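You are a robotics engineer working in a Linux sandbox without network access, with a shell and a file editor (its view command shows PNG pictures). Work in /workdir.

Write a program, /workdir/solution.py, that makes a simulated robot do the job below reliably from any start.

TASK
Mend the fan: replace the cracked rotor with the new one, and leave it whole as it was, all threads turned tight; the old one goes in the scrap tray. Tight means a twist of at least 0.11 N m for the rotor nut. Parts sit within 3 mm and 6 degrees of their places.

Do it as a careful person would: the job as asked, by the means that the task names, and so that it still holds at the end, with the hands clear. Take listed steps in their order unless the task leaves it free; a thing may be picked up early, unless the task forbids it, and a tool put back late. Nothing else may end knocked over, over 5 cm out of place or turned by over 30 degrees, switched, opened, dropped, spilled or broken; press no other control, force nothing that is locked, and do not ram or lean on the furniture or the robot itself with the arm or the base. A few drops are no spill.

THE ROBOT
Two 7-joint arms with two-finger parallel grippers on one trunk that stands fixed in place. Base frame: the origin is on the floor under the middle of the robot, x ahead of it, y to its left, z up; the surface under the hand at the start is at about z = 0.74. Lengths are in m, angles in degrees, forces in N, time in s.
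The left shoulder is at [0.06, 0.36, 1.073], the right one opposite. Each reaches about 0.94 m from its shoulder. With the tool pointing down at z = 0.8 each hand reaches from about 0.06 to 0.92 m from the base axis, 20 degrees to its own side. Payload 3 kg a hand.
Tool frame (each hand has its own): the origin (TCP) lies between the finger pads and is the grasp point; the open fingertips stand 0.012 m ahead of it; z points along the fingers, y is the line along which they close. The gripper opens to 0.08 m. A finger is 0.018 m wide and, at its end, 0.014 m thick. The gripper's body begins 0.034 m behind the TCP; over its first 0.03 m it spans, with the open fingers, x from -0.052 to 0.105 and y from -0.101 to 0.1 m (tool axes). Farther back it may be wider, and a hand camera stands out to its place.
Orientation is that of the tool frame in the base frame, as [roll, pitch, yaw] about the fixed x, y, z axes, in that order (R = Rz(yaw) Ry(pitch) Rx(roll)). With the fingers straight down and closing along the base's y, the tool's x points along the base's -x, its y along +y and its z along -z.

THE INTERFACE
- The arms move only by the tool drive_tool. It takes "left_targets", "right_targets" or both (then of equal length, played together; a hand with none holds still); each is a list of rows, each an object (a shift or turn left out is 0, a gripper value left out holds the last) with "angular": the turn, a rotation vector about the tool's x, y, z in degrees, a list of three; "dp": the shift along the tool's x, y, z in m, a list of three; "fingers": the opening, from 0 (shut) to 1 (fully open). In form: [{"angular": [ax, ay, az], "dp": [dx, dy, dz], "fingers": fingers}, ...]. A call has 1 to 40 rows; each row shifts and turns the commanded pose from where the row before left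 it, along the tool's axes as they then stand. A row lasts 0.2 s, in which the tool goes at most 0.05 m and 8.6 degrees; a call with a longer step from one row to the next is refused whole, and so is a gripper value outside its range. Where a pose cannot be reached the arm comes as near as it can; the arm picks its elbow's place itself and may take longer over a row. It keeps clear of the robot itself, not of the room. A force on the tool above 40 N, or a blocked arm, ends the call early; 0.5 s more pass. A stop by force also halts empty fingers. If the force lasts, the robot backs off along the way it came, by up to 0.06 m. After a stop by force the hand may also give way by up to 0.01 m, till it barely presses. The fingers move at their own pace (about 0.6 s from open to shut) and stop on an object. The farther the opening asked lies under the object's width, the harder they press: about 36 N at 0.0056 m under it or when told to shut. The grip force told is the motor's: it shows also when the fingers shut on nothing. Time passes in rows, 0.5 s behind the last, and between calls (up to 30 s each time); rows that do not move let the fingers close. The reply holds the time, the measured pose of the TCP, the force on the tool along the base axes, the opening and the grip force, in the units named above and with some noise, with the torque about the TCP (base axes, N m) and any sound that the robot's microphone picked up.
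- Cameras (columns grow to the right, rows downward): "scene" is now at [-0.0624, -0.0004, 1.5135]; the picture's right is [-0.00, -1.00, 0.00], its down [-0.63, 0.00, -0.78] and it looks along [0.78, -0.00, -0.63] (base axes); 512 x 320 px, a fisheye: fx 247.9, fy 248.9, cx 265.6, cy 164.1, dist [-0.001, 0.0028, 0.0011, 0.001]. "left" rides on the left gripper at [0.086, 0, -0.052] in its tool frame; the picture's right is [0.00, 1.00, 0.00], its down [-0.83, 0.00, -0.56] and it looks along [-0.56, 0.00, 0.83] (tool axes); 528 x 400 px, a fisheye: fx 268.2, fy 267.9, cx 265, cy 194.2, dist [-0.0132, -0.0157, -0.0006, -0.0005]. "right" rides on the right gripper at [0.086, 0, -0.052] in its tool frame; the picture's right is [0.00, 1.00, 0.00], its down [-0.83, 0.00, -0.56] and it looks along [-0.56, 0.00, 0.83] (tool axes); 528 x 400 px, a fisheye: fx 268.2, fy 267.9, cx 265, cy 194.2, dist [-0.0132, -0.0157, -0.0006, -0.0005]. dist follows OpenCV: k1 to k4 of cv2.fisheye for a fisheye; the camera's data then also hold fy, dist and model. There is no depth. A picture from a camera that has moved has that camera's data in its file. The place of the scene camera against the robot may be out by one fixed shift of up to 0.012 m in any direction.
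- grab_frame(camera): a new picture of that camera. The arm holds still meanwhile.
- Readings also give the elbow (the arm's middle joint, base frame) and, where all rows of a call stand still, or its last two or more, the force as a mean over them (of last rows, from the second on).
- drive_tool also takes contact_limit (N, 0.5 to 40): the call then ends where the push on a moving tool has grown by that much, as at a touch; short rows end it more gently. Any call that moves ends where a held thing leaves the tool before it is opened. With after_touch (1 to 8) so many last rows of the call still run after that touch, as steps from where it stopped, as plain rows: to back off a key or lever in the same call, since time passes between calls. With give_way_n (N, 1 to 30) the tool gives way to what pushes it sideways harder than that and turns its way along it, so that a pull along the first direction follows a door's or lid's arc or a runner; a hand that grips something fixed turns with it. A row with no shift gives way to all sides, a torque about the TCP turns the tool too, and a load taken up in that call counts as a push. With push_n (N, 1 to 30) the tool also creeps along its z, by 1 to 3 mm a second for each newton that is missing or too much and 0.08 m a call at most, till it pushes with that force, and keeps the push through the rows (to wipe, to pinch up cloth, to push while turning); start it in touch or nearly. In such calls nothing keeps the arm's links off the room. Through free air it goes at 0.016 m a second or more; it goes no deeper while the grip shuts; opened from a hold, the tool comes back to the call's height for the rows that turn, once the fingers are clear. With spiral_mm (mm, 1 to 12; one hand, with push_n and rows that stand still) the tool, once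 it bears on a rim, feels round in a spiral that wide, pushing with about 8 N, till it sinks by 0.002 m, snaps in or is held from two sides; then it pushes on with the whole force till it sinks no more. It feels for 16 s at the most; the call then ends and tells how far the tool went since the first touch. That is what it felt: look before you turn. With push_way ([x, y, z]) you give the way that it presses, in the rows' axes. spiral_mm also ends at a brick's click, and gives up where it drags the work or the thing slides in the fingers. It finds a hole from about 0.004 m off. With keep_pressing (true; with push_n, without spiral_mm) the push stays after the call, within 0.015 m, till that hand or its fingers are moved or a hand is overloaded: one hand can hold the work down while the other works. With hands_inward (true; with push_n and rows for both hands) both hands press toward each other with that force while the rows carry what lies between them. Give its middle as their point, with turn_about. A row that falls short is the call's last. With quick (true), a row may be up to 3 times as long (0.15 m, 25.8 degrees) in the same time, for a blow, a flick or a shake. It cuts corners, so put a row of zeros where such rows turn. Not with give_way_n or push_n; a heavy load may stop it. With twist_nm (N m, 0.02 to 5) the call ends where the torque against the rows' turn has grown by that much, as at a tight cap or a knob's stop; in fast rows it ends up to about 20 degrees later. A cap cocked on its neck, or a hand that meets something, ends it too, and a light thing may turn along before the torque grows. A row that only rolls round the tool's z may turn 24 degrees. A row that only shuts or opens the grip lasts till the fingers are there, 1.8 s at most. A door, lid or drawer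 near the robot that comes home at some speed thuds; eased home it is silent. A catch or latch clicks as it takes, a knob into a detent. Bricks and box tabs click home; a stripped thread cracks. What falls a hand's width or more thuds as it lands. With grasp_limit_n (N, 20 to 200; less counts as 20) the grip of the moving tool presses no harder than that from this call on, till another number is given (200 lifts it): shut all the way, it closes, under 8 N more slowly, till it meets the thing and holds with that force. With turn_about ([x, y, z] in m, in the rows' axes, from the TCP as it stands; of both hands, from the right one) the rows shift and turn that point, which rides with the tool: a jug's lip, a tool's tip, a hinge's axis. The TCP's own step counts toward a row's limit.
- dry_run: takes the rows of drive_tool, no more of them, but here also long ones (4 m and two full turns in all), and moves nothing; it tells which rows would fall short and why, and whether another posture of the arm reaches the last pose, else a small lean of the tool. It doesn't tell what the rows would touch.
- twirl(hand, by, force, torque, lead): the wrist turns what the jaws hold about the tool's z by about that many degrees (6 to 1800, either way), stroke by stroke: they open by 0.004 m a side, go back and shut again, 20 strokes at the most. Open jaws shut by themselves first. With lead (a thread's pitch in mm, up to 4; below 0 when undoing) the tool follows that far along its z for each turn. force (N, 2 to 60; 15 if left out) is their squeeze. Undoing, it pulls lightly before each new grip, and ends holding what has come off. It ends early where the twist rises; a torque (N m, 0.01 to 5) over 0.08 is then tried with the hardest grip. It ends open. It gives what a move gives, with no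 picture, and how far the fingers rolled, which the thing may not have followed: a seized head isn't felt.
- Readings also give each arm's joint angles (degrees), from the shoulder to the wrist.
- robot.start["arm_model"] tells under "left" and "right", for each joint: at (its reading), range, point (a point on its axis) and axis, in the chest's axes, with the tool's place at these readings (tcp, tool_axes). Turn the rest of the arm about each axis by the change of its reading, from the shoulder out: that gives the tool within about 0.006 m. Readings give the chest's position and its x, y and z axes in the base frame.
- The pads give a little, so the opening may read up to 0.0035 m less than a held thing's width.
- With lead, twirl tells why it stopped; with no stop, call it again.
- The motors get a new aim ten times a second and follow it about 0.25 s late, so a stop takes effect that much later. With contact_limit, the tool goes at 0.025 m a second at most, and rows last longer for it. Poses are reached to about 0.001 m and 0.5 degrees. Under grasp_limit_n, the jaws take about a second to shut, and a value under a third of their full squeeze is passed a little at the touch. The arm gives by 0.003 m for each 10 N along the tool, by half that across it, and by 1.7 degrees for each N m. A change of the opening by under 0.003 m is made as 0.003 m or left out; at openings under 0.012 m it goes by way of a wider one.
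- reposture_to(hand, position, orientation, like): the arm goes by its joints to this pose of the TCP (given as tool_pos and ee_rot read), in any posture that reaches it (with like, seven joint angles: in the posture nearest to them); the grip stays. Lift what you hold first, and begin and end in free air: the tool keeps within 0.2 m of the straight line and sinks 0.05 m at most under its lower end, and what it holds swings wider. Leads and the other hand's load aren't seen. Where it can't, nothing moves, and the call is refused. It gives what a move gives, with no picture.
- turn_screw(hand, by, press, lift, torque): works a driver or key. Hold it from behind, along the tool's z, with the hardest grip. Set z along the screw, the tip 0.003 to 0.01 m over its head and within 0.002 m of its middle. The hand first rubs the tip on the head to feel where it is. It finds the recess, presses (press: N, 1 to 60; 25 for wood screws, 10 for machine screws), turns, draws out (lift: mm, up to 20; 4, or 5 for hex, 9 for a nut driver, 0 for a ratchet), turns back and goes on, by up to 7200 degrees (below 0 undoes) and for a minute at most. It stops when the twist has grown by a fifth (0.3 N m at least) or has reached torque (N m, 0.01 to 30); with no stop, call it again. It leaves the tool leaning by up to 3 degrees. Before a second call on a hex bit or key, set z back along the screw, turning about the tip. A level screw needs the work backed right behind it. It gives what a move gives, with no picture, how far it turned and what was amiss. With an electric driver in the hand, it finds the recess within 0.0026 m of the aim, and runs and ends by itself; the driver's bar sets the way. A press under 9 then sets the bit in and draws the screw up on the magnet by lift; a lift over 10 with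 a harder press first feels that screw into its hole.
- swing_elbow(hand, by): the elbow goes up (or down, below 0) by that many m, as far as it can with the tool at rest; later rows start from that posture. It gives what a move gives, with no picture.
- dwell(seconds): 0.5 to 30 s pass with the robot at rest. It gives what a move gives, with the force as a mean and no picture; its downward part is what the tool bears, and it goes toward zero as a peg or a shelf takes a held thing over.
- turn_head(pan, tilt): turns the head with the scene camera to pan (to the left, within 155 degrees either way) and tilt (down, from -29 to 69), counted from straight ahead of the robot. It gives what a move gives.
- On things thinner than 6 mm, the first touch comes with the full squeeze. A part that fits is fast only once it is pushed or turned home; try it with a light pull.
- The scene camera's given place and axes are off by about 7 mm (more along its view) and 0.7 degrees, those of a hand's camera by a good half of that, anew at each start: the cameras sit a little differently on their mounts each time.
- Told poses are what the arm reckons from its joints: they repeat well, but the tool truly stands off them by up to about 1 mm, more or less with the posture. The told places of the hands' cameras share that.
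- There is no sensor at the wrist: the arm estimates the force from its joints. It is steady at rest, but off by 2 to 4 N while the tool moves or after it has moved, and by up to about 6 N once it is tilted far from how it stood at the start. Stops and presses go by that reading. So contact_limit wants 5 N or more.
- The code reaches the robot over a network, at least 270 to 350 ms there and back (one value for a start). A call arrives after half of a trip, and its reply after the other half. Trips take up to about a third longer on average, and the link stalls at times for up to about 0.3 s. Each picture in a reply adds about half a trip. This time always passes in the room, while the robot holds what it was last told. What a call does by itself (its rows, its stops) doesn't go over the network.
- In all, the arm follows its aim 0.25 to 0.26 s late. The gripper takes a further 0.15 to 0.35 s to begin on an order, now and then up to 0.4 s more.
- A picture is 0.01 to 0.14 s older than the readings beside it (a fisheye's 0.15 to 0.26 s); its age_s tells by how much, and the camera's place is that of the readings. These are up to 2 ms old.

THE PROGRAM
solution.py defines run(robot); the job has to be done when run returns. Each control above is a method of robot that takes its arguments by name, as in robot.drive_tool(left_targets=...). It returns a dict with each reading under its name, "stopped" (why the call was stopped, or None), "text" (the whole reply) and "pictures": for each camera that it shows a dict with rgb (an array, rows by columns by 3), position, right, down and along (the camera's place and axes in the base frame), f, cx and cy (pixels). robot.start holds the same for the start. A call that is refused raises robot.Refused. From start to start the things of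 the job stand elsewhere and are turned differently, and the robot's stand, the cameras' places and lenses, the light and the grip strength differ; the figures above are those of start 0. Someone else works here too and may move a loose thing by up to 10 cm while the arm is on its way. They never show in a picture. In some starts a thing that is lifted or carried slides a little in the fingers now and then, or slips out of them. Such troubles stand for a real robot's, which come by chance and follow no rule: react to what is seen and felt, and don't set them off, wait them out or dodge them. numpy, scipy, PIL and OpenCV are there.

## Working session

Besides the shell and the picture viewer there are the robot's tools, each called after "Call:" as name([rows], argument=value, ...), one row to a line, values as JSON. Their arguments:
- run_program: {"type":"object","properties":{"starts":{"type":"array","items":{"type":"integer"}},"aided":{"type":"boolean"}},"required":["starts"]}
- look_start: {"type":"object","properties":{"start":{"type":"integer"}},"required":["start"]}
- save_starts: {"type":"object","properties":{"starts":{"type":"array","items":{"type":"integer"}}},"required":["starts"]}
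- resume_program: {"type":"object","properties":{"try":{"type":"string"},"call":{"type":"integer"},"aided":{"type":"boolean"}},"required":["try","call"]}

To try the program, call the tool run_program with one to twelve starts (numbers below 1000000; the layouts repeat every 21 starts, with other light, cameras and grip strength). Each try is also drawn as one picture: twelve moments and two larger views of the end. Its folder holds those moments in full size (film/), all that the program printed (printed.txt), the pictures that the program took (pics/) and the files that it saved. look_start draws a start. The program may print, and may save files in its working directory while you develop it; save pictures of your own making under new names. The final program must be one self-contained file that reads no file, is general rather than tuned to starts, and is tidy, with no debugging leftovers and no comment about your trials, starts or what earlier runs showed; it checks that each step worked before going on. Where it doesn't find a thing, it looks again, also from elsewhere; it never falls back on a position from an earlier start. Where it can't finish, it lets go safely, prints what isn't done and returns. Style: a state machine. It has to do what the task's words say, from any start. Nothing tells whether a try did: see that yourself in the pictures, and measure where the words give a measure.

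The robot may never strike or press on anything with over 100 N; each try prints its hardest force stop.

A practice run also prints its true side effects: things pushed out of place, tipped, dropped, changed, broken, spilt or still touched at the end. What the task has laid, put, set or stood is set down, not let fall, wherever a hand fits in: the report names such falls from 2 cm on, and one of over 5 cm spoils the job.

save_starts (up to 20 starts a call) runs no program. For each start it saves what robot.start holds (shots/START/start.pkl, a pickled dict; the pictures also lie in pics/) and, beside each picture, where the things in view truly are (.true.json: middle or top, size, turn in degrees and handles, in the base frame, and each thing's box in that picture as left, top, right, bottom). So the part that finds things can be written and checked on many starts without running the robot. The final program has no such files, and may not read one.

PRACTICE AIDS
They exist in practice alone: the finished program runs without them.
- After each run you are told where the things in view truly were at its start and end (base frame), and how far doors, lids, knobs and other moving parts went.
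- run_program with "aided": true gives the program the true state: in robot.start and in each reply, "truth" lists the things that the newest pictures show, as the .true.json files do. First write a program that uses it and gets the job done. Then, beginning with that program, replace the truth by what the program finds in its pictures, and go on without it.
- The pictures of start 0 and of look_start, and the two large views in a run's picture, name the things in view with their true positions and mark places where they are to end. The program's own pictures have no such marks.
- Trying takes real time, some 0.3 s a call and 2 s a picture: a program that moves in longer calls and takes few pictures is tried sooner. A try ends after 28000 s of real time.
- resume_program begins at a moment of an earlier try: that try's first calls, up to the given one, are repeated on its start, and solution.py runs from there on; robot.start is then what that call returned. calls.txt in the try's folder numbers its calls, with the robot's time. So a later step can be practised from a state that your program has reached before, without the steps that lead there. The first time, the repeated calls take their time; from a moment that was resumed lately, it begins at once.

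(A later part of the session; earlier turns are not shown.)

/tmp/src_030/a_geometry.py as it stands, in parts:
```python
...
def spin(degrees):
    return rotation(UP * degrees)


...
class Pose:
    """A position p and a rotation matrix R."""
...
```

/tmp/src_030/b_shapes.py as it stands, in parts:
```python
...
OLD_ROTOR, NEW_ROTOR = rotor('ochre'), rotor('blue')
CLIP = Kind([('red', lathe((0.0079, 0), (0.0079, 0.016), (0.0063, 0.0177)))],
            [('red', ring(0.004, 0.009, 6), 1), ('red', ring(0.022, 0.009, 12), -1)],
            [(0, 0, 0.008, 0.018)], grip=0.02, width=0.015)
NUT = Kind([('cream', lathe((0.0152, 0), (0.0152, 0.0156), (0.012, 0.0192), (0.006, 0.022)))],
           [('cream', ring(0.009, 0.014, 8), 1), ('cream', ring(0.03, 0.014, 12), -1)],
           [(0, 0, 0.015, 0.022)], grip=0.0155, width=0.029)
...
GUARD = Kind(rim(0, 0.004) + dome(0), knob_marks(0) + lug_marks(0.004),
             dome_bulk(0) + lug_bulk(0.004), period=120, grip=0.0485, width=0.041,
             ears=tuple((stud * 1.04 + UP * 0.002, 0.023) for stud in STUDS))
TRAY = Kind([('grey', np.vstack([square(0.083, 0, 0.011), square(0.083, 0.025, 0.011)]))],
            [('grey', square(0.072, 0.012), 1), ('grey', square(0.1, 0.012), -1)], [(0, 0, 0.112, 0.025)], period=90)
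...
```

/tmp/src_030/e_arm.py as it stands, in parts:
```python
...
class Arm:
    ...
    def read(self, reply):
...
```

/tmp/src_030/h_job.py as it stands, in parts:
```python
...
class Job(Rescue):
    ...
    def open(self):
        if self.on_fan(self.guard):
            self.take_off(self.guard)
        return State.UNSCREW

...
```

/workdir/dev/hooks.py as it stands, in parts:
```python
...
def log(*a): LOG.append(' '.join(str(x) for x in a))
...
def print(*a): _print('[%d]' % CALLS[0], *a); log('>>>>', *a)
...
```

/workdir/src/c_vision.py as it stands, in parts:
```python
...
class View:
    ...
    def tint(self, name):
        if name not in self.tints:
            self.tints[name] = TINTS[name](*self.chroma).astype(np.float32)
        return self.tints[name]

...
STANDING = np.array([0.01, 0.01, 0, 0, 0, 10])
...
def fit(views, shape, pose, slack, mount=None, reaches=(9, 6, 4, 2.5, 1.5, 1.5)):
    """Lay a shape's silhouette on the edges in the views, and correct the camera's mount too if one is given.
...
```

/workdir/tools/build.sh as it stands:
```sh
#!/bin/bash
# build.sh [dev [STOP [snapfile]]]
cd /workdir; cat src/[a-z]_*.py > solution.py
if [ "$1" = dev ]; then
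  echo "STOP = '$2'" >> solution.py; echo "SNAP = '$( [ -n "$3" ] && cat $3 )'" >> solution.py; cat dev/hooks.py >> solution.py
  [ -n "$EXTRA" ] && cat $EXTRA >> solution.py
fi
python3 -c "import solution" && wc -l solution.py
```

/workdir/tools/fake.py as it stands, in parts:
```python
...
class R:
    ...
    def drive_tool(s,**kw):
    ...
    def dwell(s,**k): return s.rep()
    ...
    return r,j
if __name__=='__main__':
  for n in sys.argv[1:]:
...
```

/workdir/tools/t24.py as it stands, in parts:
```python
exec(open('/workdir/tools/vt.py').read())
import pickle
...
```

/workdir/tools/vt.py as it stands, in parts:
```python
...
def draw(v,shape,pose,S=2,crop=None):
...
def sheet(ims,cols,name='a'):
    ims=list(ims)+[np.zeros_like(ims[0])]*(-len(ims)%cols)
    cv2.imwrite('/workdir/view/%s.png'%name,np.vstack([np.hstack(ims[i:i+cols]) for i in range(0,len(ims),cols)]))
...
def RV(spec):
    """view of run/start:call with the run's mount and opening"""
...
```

View /workdir/view/a.png

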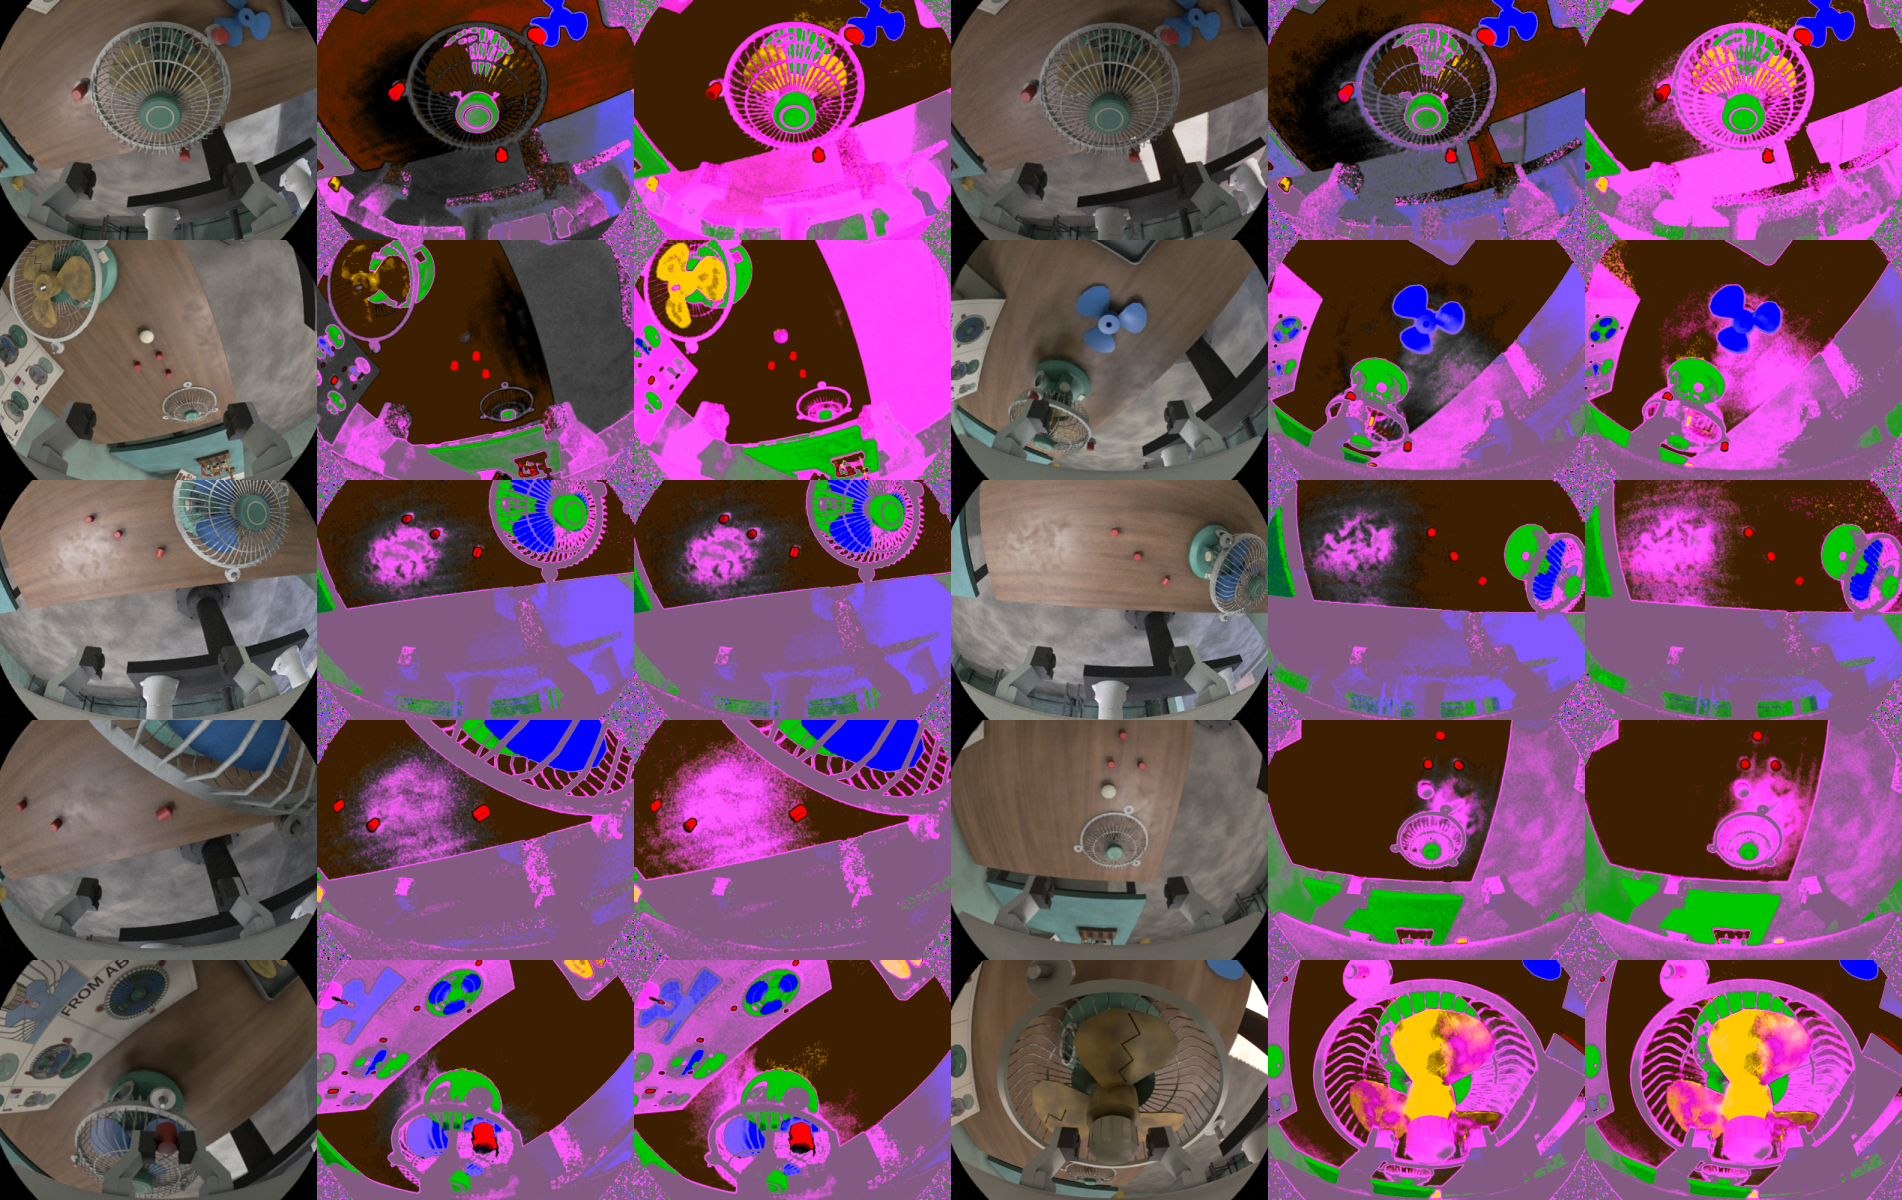

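```bash
cd /workdir; for s in 124 133; do cat runs/030_start$s/printed.txt; awk '{printf "%s:%s:%s ", $1,$2,substr($4,1,2)}' runs/030_start$s/calls.txt | cut -c1-1900; echo; done; cat dev/hooks.py; sed -n 1,30p runs/025_start112/log.txt | cut -c1-200
```

```text
While trying to pull the clips off: the fingers did not get round a clip.
The fan is mended and the cracked rotor is in the tray.
1:0.2:gr 2:0.7:gr 3:3.7:dr 4:8.2:dr 5:8.5:gr 6:12.7:dr 7:13.0:gr 8:17.0:dr 9:17.3:gr 10:21.3:dr 11:21.6:gr 12:25.5:dr 13:25.8:gr 14:34.6:dr 15:34.9:gr 16:38.8:dr 17:42.4:dr 18:42.7:gr 19:46.8:dr 20:47.1:gr 21:51.1:dr 22:51.4:gr 23:55.4:dr 24:55.7:gr 25:59.6:dr 26:59.9:gr 27:68.0:dr 28:71.4:dr 29:71.7:gr 30:77.6:dr 31:80.6:dr 32:81.5:dr 33:83.0:dr 34:87.7:dr 35:89.6:dr 36:91.9:dr 37:93.9:dr 38:95.8:dr 39:96.8:dr 40:100.8:dr 41:102.8:dr 42:107.8:dr 43:116.0:dr 44:116.3:gr 45:118.7:dr 46:121.1:dr 47:122.3:dr 48:123.6:dr 49:127.2:dr 50:127.5:gr 51:137.7:dr 52:141.2:dr 53:146.2:dr 54:146.5:gr 55:156.3:dr 56:159.9:dr 57:160.6:dr 58:162.0:dr 59:167.2:dr 60:169.0:dr 61:171.8:dr 62:173.8:dr 63:175.6:dr 64:176.8:dr 65:180.1:dr 66:182.1:dr 67:188.2:dr 68:196.3:dr 69:196.6:gr 70:198.9:dr 71:202.0:dr 72:203.2:dr 73:204.6:dr 74:208.2:dr 75:208.5:gr 76:215.5:dr 77:218.7:dr 78:219.3:dr 79:220.7:dr 80:226.9:dr 81:228.7:dr 82:231.3:dr 83:233.3:dr 84:235.1:dr 85:238.4:dr 86:240.4:dr 87:246.2:dr 88:253.4:dr 89:253.8:gr 90:256.1:dr 91:258.9:dr 92:260.3:dr 93:261.6:dr 94:265.6:dr 95:265.9:gr 96:269.3:dr 97:269.6:gr 98:271.5:dr 99:273.3:dr 100:275.3:dr 101:275.6:gr 102:278.4:dr 103:285.4:dr 104:285.7:gr 105:287.9:dr 106:290.8:dr 107:292.2:dr 108:293.4:dr 109:298.0:dr 110:298.3:gr 111:301.0:dr 112:302.4:dr 113:302.8:gr 114:305.2:dr 115:310.6:tw 116:312.4:dr 117:312.7:gr 118:313.9:dr 119:381.4:tw 120:385.8:dr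 121:386.1:gr 122:387.5:dr 123:455.5:tw 124:459.9:dr 125:460.3:gr 126:461.5:dr 127:462.5:dr 128:463.5:dr 129:500.7:tw 130:502.5:dr 131:511.3:dr 132:512.5:dr 133:512.8:gr 134:515.4:dr 135:518.0:dr 136:519.4:dr 137:520.6:dr 138:524.0:dr 139:524.3:gr 140:527.7:dr 141:531.1:dr 142:531.5:gr 143:535.4:dr 144:535.7:gr 145:539.3:dr 146:539.6:gr 147:541.7:dr 148:543.5:dr 149:545.6:dr 150:546.0:gr 151:548.8:dr 152:556.2:dr 153:556.5:gr 154:558.9:dr 155:561.6:dr 156:562.8:dr 157:564.0:dr 158:567.8:d

While trying to pull the clips off: the fingers did not get round a clip.
The fan is mended and the cracked rotor is in the tray.
1:0.2:gr 2:0.7:gr 3:4.2:dr 4:7.8:dr 5:8.1:gr 6:12.3:dr 7:12.6:gr 8:16.6:dr 9:16.9:gr 10:20.9:dr 11:21.2:gr 12:25.2:dr 13:25.5:gr 14:34.3:dr 15:34.6:gr 16:38.8:dr 17:42.8:dr 18:43.1:gr 19:47.1:dr 20:47.5:gr 21:51.4:dr 22:51.7:gr 23:55.7:dr 24:56.0:gr 25:60.0:dr 26:60.3:gr 27:67.9:dr 28:68.2:gr 29:74.1:dr 30:74.4:gr 31:76.4:dr 32:78.2:dr 33:80.3:dr 34:80.6:gr 35:82.4:dr 36:89.5:dr 37:89.8:gr 38:92.2:dr 39:94.9:dr 40:96.3:dr 41:97.5:dr 42:101.9:dr 43:105.1:dr 44:105.4:gr 45:111.4:dr 46:114.7:dr 47:117.5:dr 48:117.9:gr 49:123.8:dr 50:127.3:dr 51:128.0:dr 52:129.4:dr 53:135.2:dr 54:137.0:dr 55:139.5:dr 56:141.5:dr 57:143.3:dr 58:144.5:dr 59:147.7:dr 60:149.7:dr 61:155.9:dr 62:163.2:dr 63:163.5:gr 64:165.9:dr 65:168.5:dr 66:169.9:dr 67:171.1:dr 68:174.9:dr 69:175.2:gr 70:185.0:dr 71:188.2:dr 72:188.8:dr 73:190.3:dr 74:195.0:dr 75:196.8:dr 76:199.8:dr 77:201.8:dr 78:203.8:dr 79:205.3:dr 80:206.3:dr 81:210.2:dr 82:212.4:dr 83:218.2:dr 84:226.6:dr 85:226.9:gr 86:229.3:dr 87:232.1:dr 88:233.7:dr 89:234.9:dr 90:238.7:dr 91:239.0:gr 92:245.6:dr 93:248.8:dr 94:249.5:dr 95:251.1:dr 96:257.3:dr 97:259.1:dr 98:261.7:dr 99:263.7:dr 100:265.6:dr 101:266.8:dr 102:270.0:dr 103:272.1:dr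 104:278.8:dr 105:286.0:dr 106:286.3:gr 107:288.7:dr 108:291.6:dr 109:292.8:dr 110:294.0:dr 111:298.0:dr 112:298.3:gr 113:301.7:dr 114:302.0:gr 115:304.2:dr 116:305.2:dr 117:307.0:dr 118:308.9:dr 119:309.2:gr 120:312.0:dr 121:319.1:dr 122:319.4:gr 123:321.6:dr 124:324.2:dr 125:325.4:dr 126:326.6:dr 127:331.2:dr 128:331.5:gr 129:334.4:dr 130:335.8:dr 131:336.1:gr 132:338.6:dr 133:344.0:tw 134:345.8:dr 135:346.1:gr 136:347.3:dr 137:414.2:tw 138:418.9:dr 139:419.2:gr 140:420.4:dr 141:487.7:tw 142:492.3:dr 143:492.6:gr 144:493.9:dr 145:530.3:tw 146:532.1:dr 147:540.9:dr 148:542.1:dr 149:542.5:gr 150:544.9:dr 151:547.2:dr 152:548.6:dr 153:549.9:dr 154:553.3:dr 155:553.6:gr 156:557.0:dr 157:560.4:dr 158:560.7:gr 



# ======== dev hooks
import pickle, base64, traceback, zlib
np.set_printoptions(suppress=True, precision=4, linewidth=250)
LOG = []
CALLS = [0]
def log(*a): LOG.append(' '.join(str(x) for x in a))
class Spy:
    def __init__(s, r): s.r = r; s.start = r.start; s.Refused = r.Refused; s.clock = 0
    def __getattr__(s, n):
        def f(**kw):
            rep = getattr(s.r, n)(**kw); CALLS[0] += 1
            side = kw.get('hand') or kw.get('camera') or ('left' if 'left_targets' in kw else 'right')
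            if side == 'scene': side = 'left'
            st = [fr.name for fr in traceback.extract_stack()[:-1] if fr.name not in ('play', 'run', 'w', '<listcomp>', '<module>')][-3:]
            extra = [l for l in rep['text'].split('\n') if l and not l.startswith(('left_', 'right_', 'chest', 'head', 'clock', 'left joints', 'right joints', 'stops so far'))]
            if side + '_tool_pos' not in rep: log(CALLS[0], n, side, '' if n == 'grab_frame' else rep['text'][:300])
            else: log(CALLS[0], rep['clock'], side[0].upper(), '.'.join(st), *[str(rep[side + k]).replace(' ', '') for k in ('_tool_pos', '_ee_rot', '_force')], 'Mz', rep[side + '_moment'][2], 'o', rep[side + '_opening'], 'g', rep[side + '_grasp_force'],
                ' | '.join('TOUCH' if 'as much as was asked' in e else e[:200] for e in extra if n != 'grab_frame' or 'heard' in e))
            if n == 'grab_frame' and rep.get('truth'):
                log('      T', '; '.join('%s %s %s %s' % (t['name'][-9:], str(t['centre']).replace(' ', ''), t['yaw'], t['tilt']) for t in rep['truth'] if 'centre' in t and 'leaf' not in t['name']))
            return rep
        return f
def sh(p): return '%s yaw %.1f tilt %.1f' % (p.p, p.yaw, p.tilt)
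def hook(cls, name, after=None, before=None):
    g = getattr(cls, name)
    def w(s, *a, **k):
        b = before(s, *a, **k) if before else None
        r = g(s, *a, **k)
        if after: after(s, r, b, *a, **k)
        return r
    setattr(cls, name, w)
_fit = fit
LAST = [0]
def fit(*a, **k):
    r = _fit(*a, **k); LAST[0] = max(LAST[0], r[1]); return r
def q():
    v = LAST[0]; LAST[0] = 0; return 'q %.2f' % v
hook(Bench, 'spot', lambda s, r, b, v, t, *a, **k: log('      spot', t.name, r, sh(t.pose) if t.pose else '', q()))
hook(Bench, 'follow_fan', lambda s, r, b, *a, **k: log('      fan', r, sh(s.fan.pose), q()))
hook(Arm, 'check_hold', lambda arm, r, b, *a: log('      hold', arm.load.name, (arm.hold.p * 1000).round(1), 'd', ((arm.hold.p - b.p) * 1000).round(1), Rotation.from_matrix(arm.hold.R @ b.R.T).as_rotvec(degrees=True).round(1), sh(arm.load.pose), q()), lambda arm, *a: arm.hold)
hook(Arm, 'calibrate', lambda s, r, b, t: log('      mount', s.side, (s.mount.p * 1000).round(2).tolist(), Rotation.from_matrix(s.mount.R).as_rotvec(degrees=True).round(2).tolist(), sh(t.pose), q()))
hook(Rescue, 'search', lambda s, r, b, t: log('      search', t.name, sh(t.pose), t.pose.R[:, 2], q()))
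hook(Job, 'centre_on_nut', lambda s, r, b, *a, **k: log('      nut', r, sh(s.nut.pose), q()))
KINDS = {k: v for k, v in globals().items() if isinstance(v, Kind)}
def enc(o, s):
    if isinstance(o, Pose): return ('P', o.p, o.R, [k for k in REST if REST[k] is o])
    if isinstance(o, Kind): return ('K', [k for k in KINDS if KINDS[k] is o][0])
    if isinstance(o, Thing): return ('T', s.things.index(o))
    return ('V', o)
def dec(e, s):
    return (REST[e[3][0]] if e[3] else Pose(e[1], e[2])) if e[0] == 'P' else KINDS[e[1]] if e[0] == 'K' else s.things[e[1]] if e[0] == 'T' else e[1]
def snap(s, name):
    d = [{k: enc(v, s) for k, v in vars(o).items() if k not in ('robot', 'text', 'seat') or (k == 'seat' and o in (s.new, s.old))} for o in s.things + [s.left, s.right]]
    open('snap_%03d_%s.txt' % (CALLS[0], name), 'w').write(base64.b64encode(zlib.compress(pickle.dumps((CALLS[0], name, d, s.bare)))).decode())
    log('==== STATE', name); open('log.txt', 'w').write('\n'.join(LOG) + '\n')
    if name == STOP: raise KeyboardInterrupt
for st in list(State)[:-1]:
    hook(Job, st.name.lower(), before=lambda s, n=st.name: snap(s, n))
_print = print
def print(*a): _print('[%d]' % CALLS[0], *a); log('>>>>', *a)
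def run(robot):
    spy = Spy(robot)
    try:
        job = Job(spy); state = State.SURVEY
        if SNAP:
            CALLS[0], name, d, job.bare = pickle.loads(zlib.decompress(base64.b64decode(SNAP))); state = State[name]
            for o, e in zip(job.things + [job.left, job.right], d):
                for k, v in e.items(): setattr(o, k, dec(v, job))
            job.clips.sort(key=lambda clip: -apart(job.place_of(clip).p, SHOULDER['left'])); job.fan_home.pose = job.fan.pose
        job.run(state)
    except KeyboardInterrupt: pass
    except Exception: print(traceback.format_exc()[-900:])
    open('log.txt', 'w').write('\n'.join(LOG) + '\n')sed: can't read runs/025_start112/log.txt: No such file or directory
```

```bash
cd /workdir; cat src/a_geometry.py src/d_reach.py
```

```text
"""Mend the fan: take off clips, guard and nut, swap the rotor, and put it all back."""
import copy
import itertools
import math
from dataclasses import dataclass
from enum import Enum

import cv2
import numpy as np
from scipy.spatial.distance import cdist
from scipy.spatial.transform import Rotation

# ---------------------------------------------------------------- geometry

UP = np.array([0.0, 0.0, 1.0])
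TABLE = 0.74


def unit(v):
    return v / np.maximum(np.linalg.norm(v, axis=-1, keepdims=True), 1e-9)


def polar(radius, degrees, z=0.0):
    return np.array([radius * math.cos(math.radians(degrees)), radius * math.sin(math.radians(degrees)), z])


def bearing(v):
    return math.degrees(math.atan2(v[1], v[0]))


def wrap(degrees, period=360.0):
    return (degrees + period / 2) % period - period / 2


def rotation(vector):
    """The matrix of a rotation vector given in degrees."""
    return cv2.Rodrigues(np.radians(np.asarray(vector, float)))[0]


def spin(degrees):
    return rotation(UP * degrees)


def apart(a, b):
    """The level distance between two points."""
    return math.hypot(a[0] - b[0], a[1] - b[1])


class Pose:
    """A position p and a rotation matrix R."""

    def __init__(self, p=(0.0, 0.0, 0.0), R=np.eye(3)):
        self.p, self.R = np.array(p, float), R

    def __matmul__(self, other):
        return Pose(self(other.p), self.R @ other.R)

    def __call__(self, points):
        return np.asarray(points) @ self.R.T + self.p

    def __add__(self, shift):
        return Pose(self.p + shift, self.R)

    def inverse(self):
        return Pose(-self.p @ self.R, self.R.T)

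    def at(self, z):
        return Pose([self.p[0], self.p[1], z], self.R)

    def nudged(self, step):
        """Shifted by step[:3] and turned about its own origin by step[3:]."""
        return Pose(self.p + step[:3], rotation(step[3:]) @ self.R)

    @property
    def yaw(self):
        return bearing([self.R[0, 0] + self.R[1, 1], self.R[1, 0] - self.R[0, 1]])

    @property
    def tilt(self):
        return math.degrees(math.acos(np.clip(self.R[2, 2], -1, 1)))


def upright(point, z, yaw=0.0):
    return Pose([point[0], point[1], z], spin(yaw))


# ---------------------------------------------------------------- reach and clearance

SHOULDER = {'left': np.array([0.06, 0.36, 1.073]), 'right': np.array([0.06, -0.36, 1.073])}
SIGN = {'left': 1, 'right': -1}
FINGERS_DOWN = np.diag([-1.0, 1.0, -1.0])
REST = {side: Pose([0.5, 0.42 * sign, 1.04], FINGERS_DOWN) for side, sign in SIGN.items()}
FULL_SPAN = 0.709
CRUISE = TABLE + 0.24
DESCENT = 0.01  # the most that a hand goes down in one row, so that a stop by force comes in time
WITHIN_BOTH = np.array([0.6, 0.12, TABLE])

# Balls (x, y, z, radius) in the tool frame that cover the gripper, its camera and the wrist; the fingers come last.
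HAND = np.array([(0, y, z, 0.027) for y in np.linspace(-0.08, 0.08, 7) for z in (-0.056, -0.085)]
                + [(x, y, -0.122, 0.025) for x in (-0.015, 0.015) for y in (-0.07, 0.07)]
                + [(0.093, 0, -0.063, 0.021), (0.06, 0, -0.08, 0.015), (-0.032, 0, -0.062, 0.028)]
                + [(0, 0, z, 0.048) for z in (-0.13, -0.17, -0.21, -0.25)]
                + [(0, y, -0.025, 0.018) for y in (-0.022, 0.022)])


def attitude(yaw=0.0, lean=0.0, roll=0.0):
    """Fingers down with the camera on the robot's side, then rolled, leaned forward and turned to a bearing."""
    return spin(yaw) @ rotation([0, -lean, 0]) @ spin(roll) @ FINGERS_DOWN


def outward(side, point):
    return bearing(point - SHOULDER[side])


def tip_depth(R):
    """How far the lowest corner of the fingertips lies under the TCP."""
    return np.abs(R[..., 2, :]) @ [0.009, 0.014, 0.012]


def dot(a, b):
    return (a * b).sum(axis=-1, keepdims=True)


class Posture:
    """How an arm stands, elbow up, for one tool pose or for arrays of them."""

    def __init__(self, side, p, R):
        self.side, self.p, self.R = side, p, R
        z = R[..., 2]
        flange = p - 0.207 * z
        self.forearm = unit(SHOULDER[side] - flange)
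        for _ in range(3):
            offset = unit(self.forearm - dot(self.forearm, z) * z)
            self.wrist = flange + 0.088 * offset
            span = np.linalg.norm(SHOULDER[side] - self.wrist, axis=-1, keepdims=True)
            line = (SHOULDER[side] - self.wrist) / span
            rise = np.arccos(np.minimum(1, (span ** 2 + 0.3928 ** 2 - 0.3266 ** 2) / (2 * span * 0.3928))) + 0.211
            self.forearm = line * np.cos(rise) + unit(UP - line[..., 2:] * line) * np.sin(rise)
        self.span = span[..., 0]
        self.bend = np.degrees(np.arccos(np.clip(-dot(self.forearm, z), -1, 1)))[..., 0]
        self.hinge = unit(np.cross(self.forearm, z))
        self.twist = np.degrees(np.arccos(np.clip(dot(self.hinge, unit(np.cross(UP, self.forearm))), -1, 1)))[..., 0]
        roll = np.degrees(np.arctan2(dot(offset, R[..., 1]), dot(offset, R[..., 0])))[..., 0] * SIGN[side]
        self.roll = wrap(roll + 45) - 45

    def reachable(self, barely=False):
        span, roll = (FULL_SPAN + 0.002, 160) if barely else (FULL_SPAN, 158)
        return (self.span < span) & (self.bend > 20) & (self.twist < 115) & (np.abs(self.roll + 45) < roll)

    def balls(self, forearm_radius=0.056):
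        """Balls that cover the forearm and the hand; the fingers come last."""
        arm = [self.wrist + self.forearm * d for d in np.arange(0, 0.3, 0.05)]
        arm += [self.wrist + self.forearm * d + self.hinge * SIGN[self.side] * 0.075 for d in np.arange(0, 0.16, 0.05)]
        centres = np.concatenate([np.stack(arm, -2), self.p[..., None, :] + HAND[:, :3] @ self.R.swapaxes(-1, -2)], -2)
        radii = np.broadcast_to(np.append([forearm_radius] * len(arm), HAND[:, 3]), centres.shape[:-1])
        return np.concatenate([centres, radii[..., None]], -1)


def postures(side, poses):
    return Posture(side, np.array([pose.p for pose in poses]), np.array([pose.R for pose in poses]))


def gap(many, one):
    """The least room between each set of balls in `many` and the set `one`."""
    room = (cdist(many[..., :3].reshape(-1, 3), one[:, :3]) - one[:, 3]).min(axis=1)
    return (room.reshape(many.shape[:-1]) - many[..., 3]).min(axis=-1)


def clearance(balls, columns):
    """The least room between each set of balls and the table with columns (x, y, radius, top) on it."""
    x, y, z, radius = np.moveaxis(balls, -1, 0)
    room = [np.hypot(np.maximum(np.hypot(x - cx, y - cy) - r, 0), np.maximum(z - top, 0)) for cx, cy, r, top in columns]
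    return (np.min([z - TABLE, *room], axis=0) - radius).min(axis=-1)


def route(side, start, targets, step=0.04, swing=8.0, roll=None):
    """Tool poses, a row apart, through the targets; the wrist goes the way round that its range allows."""
    poses = []
    roll = Posture(side, start.p, start.R).roll if roll is None else roll
    for target in targets:
        axis = np.cross(start.R[:, 2], target.R[:, 2])
        tilt = unit(axis) * math.degrees(math.atan2(np.linalg.norm(axis), start.R[:, 2] @ target.R[:, 2]))
        twist = bearing(((rotation(tilt) @ start.R).T @ target.R)[:, 0])
        end_roll = Posture(side, target.p, target.R).roll
        if -205 < end_roll < 115:
            wanted = (roll - end_roll) * SIGN[side]
            twist = wanted + wrap(twist - wanted)
        shift = target.p - start.p
        needed = max(1, np.linalg.norm(shift) / step, -shift[2] / DESCENT, math.hypot(*tilt, twist) / swing)
        count = math.ceil(needed - 0.01)
        poses += [Pose(start.p + shift * t, rotation(tilt * t) @ start.R @ spin(twist * t))
                  for t in np.arange(1, count + 1) / count]
        start, roll = target, end_roll
    return poses


def steadying_holds(centre, columns):
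    """Ways for the shut right hand to bear down on the guard: the spots, from its centre, and the postures."""
    spots = np.vstack([UP * 0.184, ring(0.042, 0.171, 18), ring(0.065, 0.169, 18)])
    turns = np.array([attitude(outward('right', centre) + yaw, lean, roll) for yaw in range(-60, 61, 12)
                      for lean in (30, 40, 50, 60, 70, 78) for roll in range(-180, 180, 20)])
    spots, turns = np.repeat(spots, len(turns), axis=0), np.tile(turns, (len(spots), 1, 1))
    tips = centre + spots + UP * (tip_depth(turns) + 0.012 * turns[:, 2, 2])[:, None]
    hold = Posture('right', tips - 0.012 * turns[..., 2], turns)
    balls = hold.balls()
    good = (hold.reachable() & (hold.bend > 30) & (np.abs(hold.roll + 45) < 140)
            & (clearance(balls[:, :-2], columns) > 0.008) & (clearance(balls, columns) > -0.003))
    return spots[good], Posture('right', hold.p[good], turns[good])


def unlike(holds, merit, count=8):
    """The holds with the most merit, leaving out those turned much like a better one."""
    merit = merit.copy()
    for _ in range(count):
        best = merit.argmax()
        if merit[best] > 0:
            yield Pose(holds.p[best], holds.R[best])
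            merit[(holds.R * holds.R[best]).sum(axis=(1, 2)) > 2.7] = 0


def plan_pulls(centre, clip, columns):
    """Grips on a clip, each with holds for the right hand; those that pull hardest without tipping the fan first."""
    spots, holds = steadying_holds(centre, columns)
    balls = holds.balls()
    press, weight, footing = 30, 14, 0.134
    pulls = np.arange(0, 40, 0.25)
    moments = np.linalg.norm(press * spots[:, None, :2] - pulls[:, None] * (clip - centre)[:2], axis=2)
    strongest = np.minimum(0.25 * (moments < footing * (weight + press - pulls)).sum(axis=1), 29)
    plans = {}
    for skew, flip, lean in itertools.product((0, -16, 16), (0, 180), (0, -5, 5, -10, 10, -14, 14, -18, 18)):
        R = attitude(bearing(clip - centre) + skew + flip, lean)
        grip = Posture('left', clip + UP * (0.002 + tip_depth(R)), R)
        if grip.reachable() and len(spots) and clearance(grip.balls()[:-2], columns) > 0.004:
            room = gap(balls, grip.balls())
            strain = 0.04 * (abs(lean) + abs(skew)) + 0.3 * np.maximum(holds.twist - 105, 0)
            merit = (strongest + 120 * np.minimum(room, 0.03) - strain) * (room > 0.015)
            if merit.max() > plans.get((skew, flip), [0])[0]:
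                plans[skew, flip] = merit.max(), Pose(grip.p, R), unlike(holds, merit)
    return [plan[1:] for plan in sorted(plans.values(), key=lambda plan: -plan[0])]


def plan_approach(grip, hover, columns):
    """Stations by which the right hand gets from its rest to a pose beside the left hand with the most room."""
    left = Posture('left', grip.p, grip.R).balls()

    def room(stations, start=REST['right']):
        way = postures('right', route('right', start, stations, step=0.015))
        balls = way.balls()
        free = np.minimum(gap(balls, left), 0.01 + clearance(balls[:, :-2], columns))
        tips = clearance(np.column_stack([way.p, np.full(len(way.p), 0.016)])[:, None], columns)
        return -np.sum(np.exp(-np.minimum(free, 0.015 + tips) / 0.008)) - 0.1 * np.sum(~way.reachable())

    direct = route('right', REST['right'], [hover])
    turns = [direct[round((len(direct) - 1) * share)].R for share in (0.6, 0.8, 1)]
    nears = [hover + polar(0.05, a, z) for a in range(-220, 0, 20) for z in (0.0, 0.015, 0.035)]
    ways = [[Pose(near.p + polar(r, a, 0.02), R), near, hover]
            for near in sorted(nears, key=lambda near: room([hover], near))[-4:]
            for r in (0.08, 0.15) for a in (-180, -155, -130, -100, -70) for R in turns]
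    return max(ways, key=room)
```

```bash
cd /workdir; cp solution.py /tmp/solution_030.py; cat > solution.py <<'E'
def run(robot):
    print('\n'.join(l for l in robot.start['text'].split('\n') if not l.startswith(('right', 'chest', 'head'))))
    robot.grab_frame(camera='left')
    r = robot.dwell(seconds=1.0)
    print(r['left_tool_pos'], r['left_force'])
    r = robot.drive_tool(left_targets=[{'dp': [0, 0, -0.005]}] * 3 + [{}] * 3)
    print(r['left_tool_pos'], r['left_force'])
E
```

```text
(no output)
```

Call:
resume_program(try="030_start124", call=52)

```text
start 124: the program ran to its end; ended at 146 s after 3 calls; force stops 0; side effects: none; picture: runs/031_start124/film.png
truly, at the start (base frame, m): new rotor middle [0.645, -0.037, 0.754], turned -91.0 degrees; front fan guard middle [0.699, 0.15, 0.901], turned -90.0 degrees; rotor nut middle [0.71, 0.15, 0.891], turned -90.0 degrees; guard clip middle [0.611, 0.15, 0.89], turned -90.0 degrees; guard clip middle [0.76, 0.064, 0.89], turned -90.0 degrees; guard clip middle [0.76, 0.236, 0.89], turned -90.0 degrees; cracked rotor middle [0.71, 0.143, 0.866], turned -90.0 degrees; scrap tray top [0.805, -0.25, 0.744], turned -90.0 degrees; little desk fan middle [0.699, 0.15, 0.816], turned -90.0 degrees; scrap tray middle [0.805, -0.25, 0.752], turned -90.0 degrees
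truly, at the end (base frame, m): new rotor middle [0.645, -0.037, 0.754], turned -91.0 degrees; front fan guard middle [0.698, 0.15, 0.901], turned -90.0 degrees; rotor nut middle [0.71, 0.15, 0.891], turned -90.0 degrees; guard clip middle [0.611, 0.15, 0.89], turned -90.0 degrees; guard clip middle [0.662, 0.39, 0.749], turned -28.0 degrees; guard clip middle [0.76, 0.236, 0.89], turned -90.0 degrees; cracked rotor middle [0.71, 0.143, 0.866], turned -90.0 degrees; scrap tray top [0.805, -0.25, 0.744], turned -90.0 degrees; little desk fan middle [0.7, 0.15, 0.816], turned -90.0 degrees; fan leaflet middle [1.04, 0.177, 0.873], turned -77.0 degrees
clock: 141.2
left_tool_pos: [0.7592, 0.2344, 0.9002]
left_ee_rot: [179.7, 18.0, 43.9]
left_force: [-1.4, -0.4, -0.1]
left_moment: [0.11, -0.03, 0.2]
left_opening: 0.0264
left_grasp_force: 0.2
left_joint angles: [-10.5, 49.7, 25.5, 72.2, -5.1, 72.1, -125.5]
left_elbow: [0.351, 0.378, 1.2211]
left joints allow a turn about the tool's z of: [90.0, -260.0]
stopped in row 12 (left hand): the force on the tool changed by as much as was asked; the commanded pose now lies on the row's line, as far along as the tool got
[0.7584, 0.2347, 0.9001] [0.6, 0.5, -0.1]
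[0.7621, 0.2378, 0.9142] [-1.8, 0.5, 0.8]
```

```bash
cd /workdir; tools/build.sh; wc -l solution.py; ls runs/*/log.txt | wc -l; python3 - <<'E'
import glob,re,collections,numpy as np
Q=collections.defaultdict(list)
for f in glob.glob('/workdir/runs/0[12]*/log.txt'):
    if int(f.split('/')[3][:3])<19: continue
    call=0
    for l in open(f):
        m=re.match(r'(\d+) ',l)
        if m: call=m[1]
        m=re.match(r' +spot (.*?) True .* q (\S+)',l) or re.match(r' +(hold \D+?) \[.* q (\S+)',l) or re.match(r' +(fan) True.* q (\S+)',l) or re.match(r' +(nut )-?\d.* q (\S+)',l)
        if m: Q[m[1]].append((float(m[2]),f.split('/')[3].replace('_start','/')+':'+call))
for k,v in Q.items():
    v.sort(); print(repr(k),len(v),np.percentile([a for a,_ in v],[1,5,50]).round(2),v[:4])
E
```

```text
1670 solution.py
1670 solution.py
97
'fan' 1798 [0.62 0.74 0.84] [(0.5, '027/6:276'), (0.5, '027/6:288'), (0.51, '022/7:369'), (0.51, '027/11:485')]
'scrap tray' 233 [0.68 0.85 0.94] [(0.67, '019/11:1'), (0.67, '022/11:13'), (0.67, '024/11:13'), (0.69, '021/103:13')]
'new rotor' 673 [0.77 0.94 1.  ] [(0.51, '019/3:31'), (0.6, '019/2:31'), (0.7, '019/10:31'), (0.71, '022/11:30')]
'hold new rotor' 250 [0.42 0.56 0.86] [(0.04, '028/8:235'), (0.05, '029/8:195'), (0.4, '028/8:205'), (0.45, '022/11:63')]
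'hold clip' 618 [0.3  0.42 0.83] [(0.0, '020/32:102'), (0.0, '021/103:54'), (0.04, '027/8:344'), (0.23, '028/1:91')]
'guard' 400 [0.72 0.77 0.91] [(0.63, '027/1:339'), (0.69, '020/36:251'), (0.7, '024/3:288'), (0.71, '027/6:93')]
'hold guard' 247 [0.11 0.48 0.85] [(0.09, '024/10:271'), (0.1, '024/10:273'), (0.11, '024/0:147'), (0.11, '024/9:144')]
'nut ' 543 [0.38 0.52 0.66] [(0.31, '027/11:314'), (0.32, '027/1:303'), (0.34, '027/1:307'), (0.35, '024/11:281')]
'hold nut' 258 [0.27 0.36 0.7 ] [(0.22, '027/11:227'), (0.23, '021/108:269'), (0.27, '019/15:166'), (0.27, '022/7:360')]
'cracked rotor' 323 [0.55 0.64 0.94] [(0.52, '028/6:143'), (0.54, '022/6:144'), (0.54, '022/6:180'), (0.55, '024/6:143')]
'hold cracked rotor' 145 [0.3  0.41 0.73] [(0.23, '020/22:149'), (0.28, '021/105:193'), (0.32, '022/6:149'), (0.32, '022/6:184')]
'nut' 218 [0.59 0.75 0.86] [(0.52, '027/13:208'), (0.52, '027/1:277'), (0.59, '020/41:191'), (0.59, '028/0:280')]
'clip' 551 [0.58 0.64 0.94] [(0.56, '020/5:227'), (0.56, '021/110:226'), (0.56, '027/11:501'), (0.58, '028/3:354')]
```

```bash
cd /workdir; cat > tools/t26.py <<'E'
# draw the logged fits: spec...
exec(open('/workdir/tools/vt.py').read())
K={'cracked rotor':OLD_ROTOR,'new rotor':NEW_ROTOR,'nut':NUT,'clip':CLIP,'guard':GUARD,'scrap tray':TRAY}
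def logged(spec):
    run,call=spec.split(':'); L=open(f'/workdir/runs/{run.replace("/","_start")}/log.txt').read().split('\n')
    i=next(i for i,l in enumerate(L) if l.startswith(call+' '))
    for l in L[i+1:i+6]:
        m=re.match(r' +spot (.*?) True \[(.*?)\] yaw (\S+)',l) or re.match(r' +(nut) \S+ \[(.*?)\] yaw (\S+)',l)
        if m: return K[m[1]],Pose([float(x) for x in m[2].split()],spin(float(m[3])))
if __name__=='__main__':
    ims=[]
    for s in sys.argv[1:]:
        v=RV(s); kind,pose=logged(s); p,m,_=fit([v],kind.shape,pose,STANDING); print(s,'%.2f'%m)
        ims.append(draw(v,kind.shape,pose,3,300))
        t=cv2.cvtColor((v.tint(kind.shape[0][0])*255).astype(np.uint8),cv2.COLOR_GRAY2BGR); v.picture=dict(v.picture,rgb=t)
        ims.append(draw(v,kind.shape,pose,3,300))
    sheet(ims,6)
E
python3 tools/t26.py 028/6:143 022/6:180 027/11:314 027/1:303 024/11:281 027/13:208 027/1:277 020/41:191 020/5:227
```

```text
028/6:143 0.53
022/6:180 0.52
027/11:314 0.47
027/1:303 0.64
024/11:281 0.55
027/13:208 0.31
027/1:277 0.93
020/41:191 0.83
020/5:227 0.56
```

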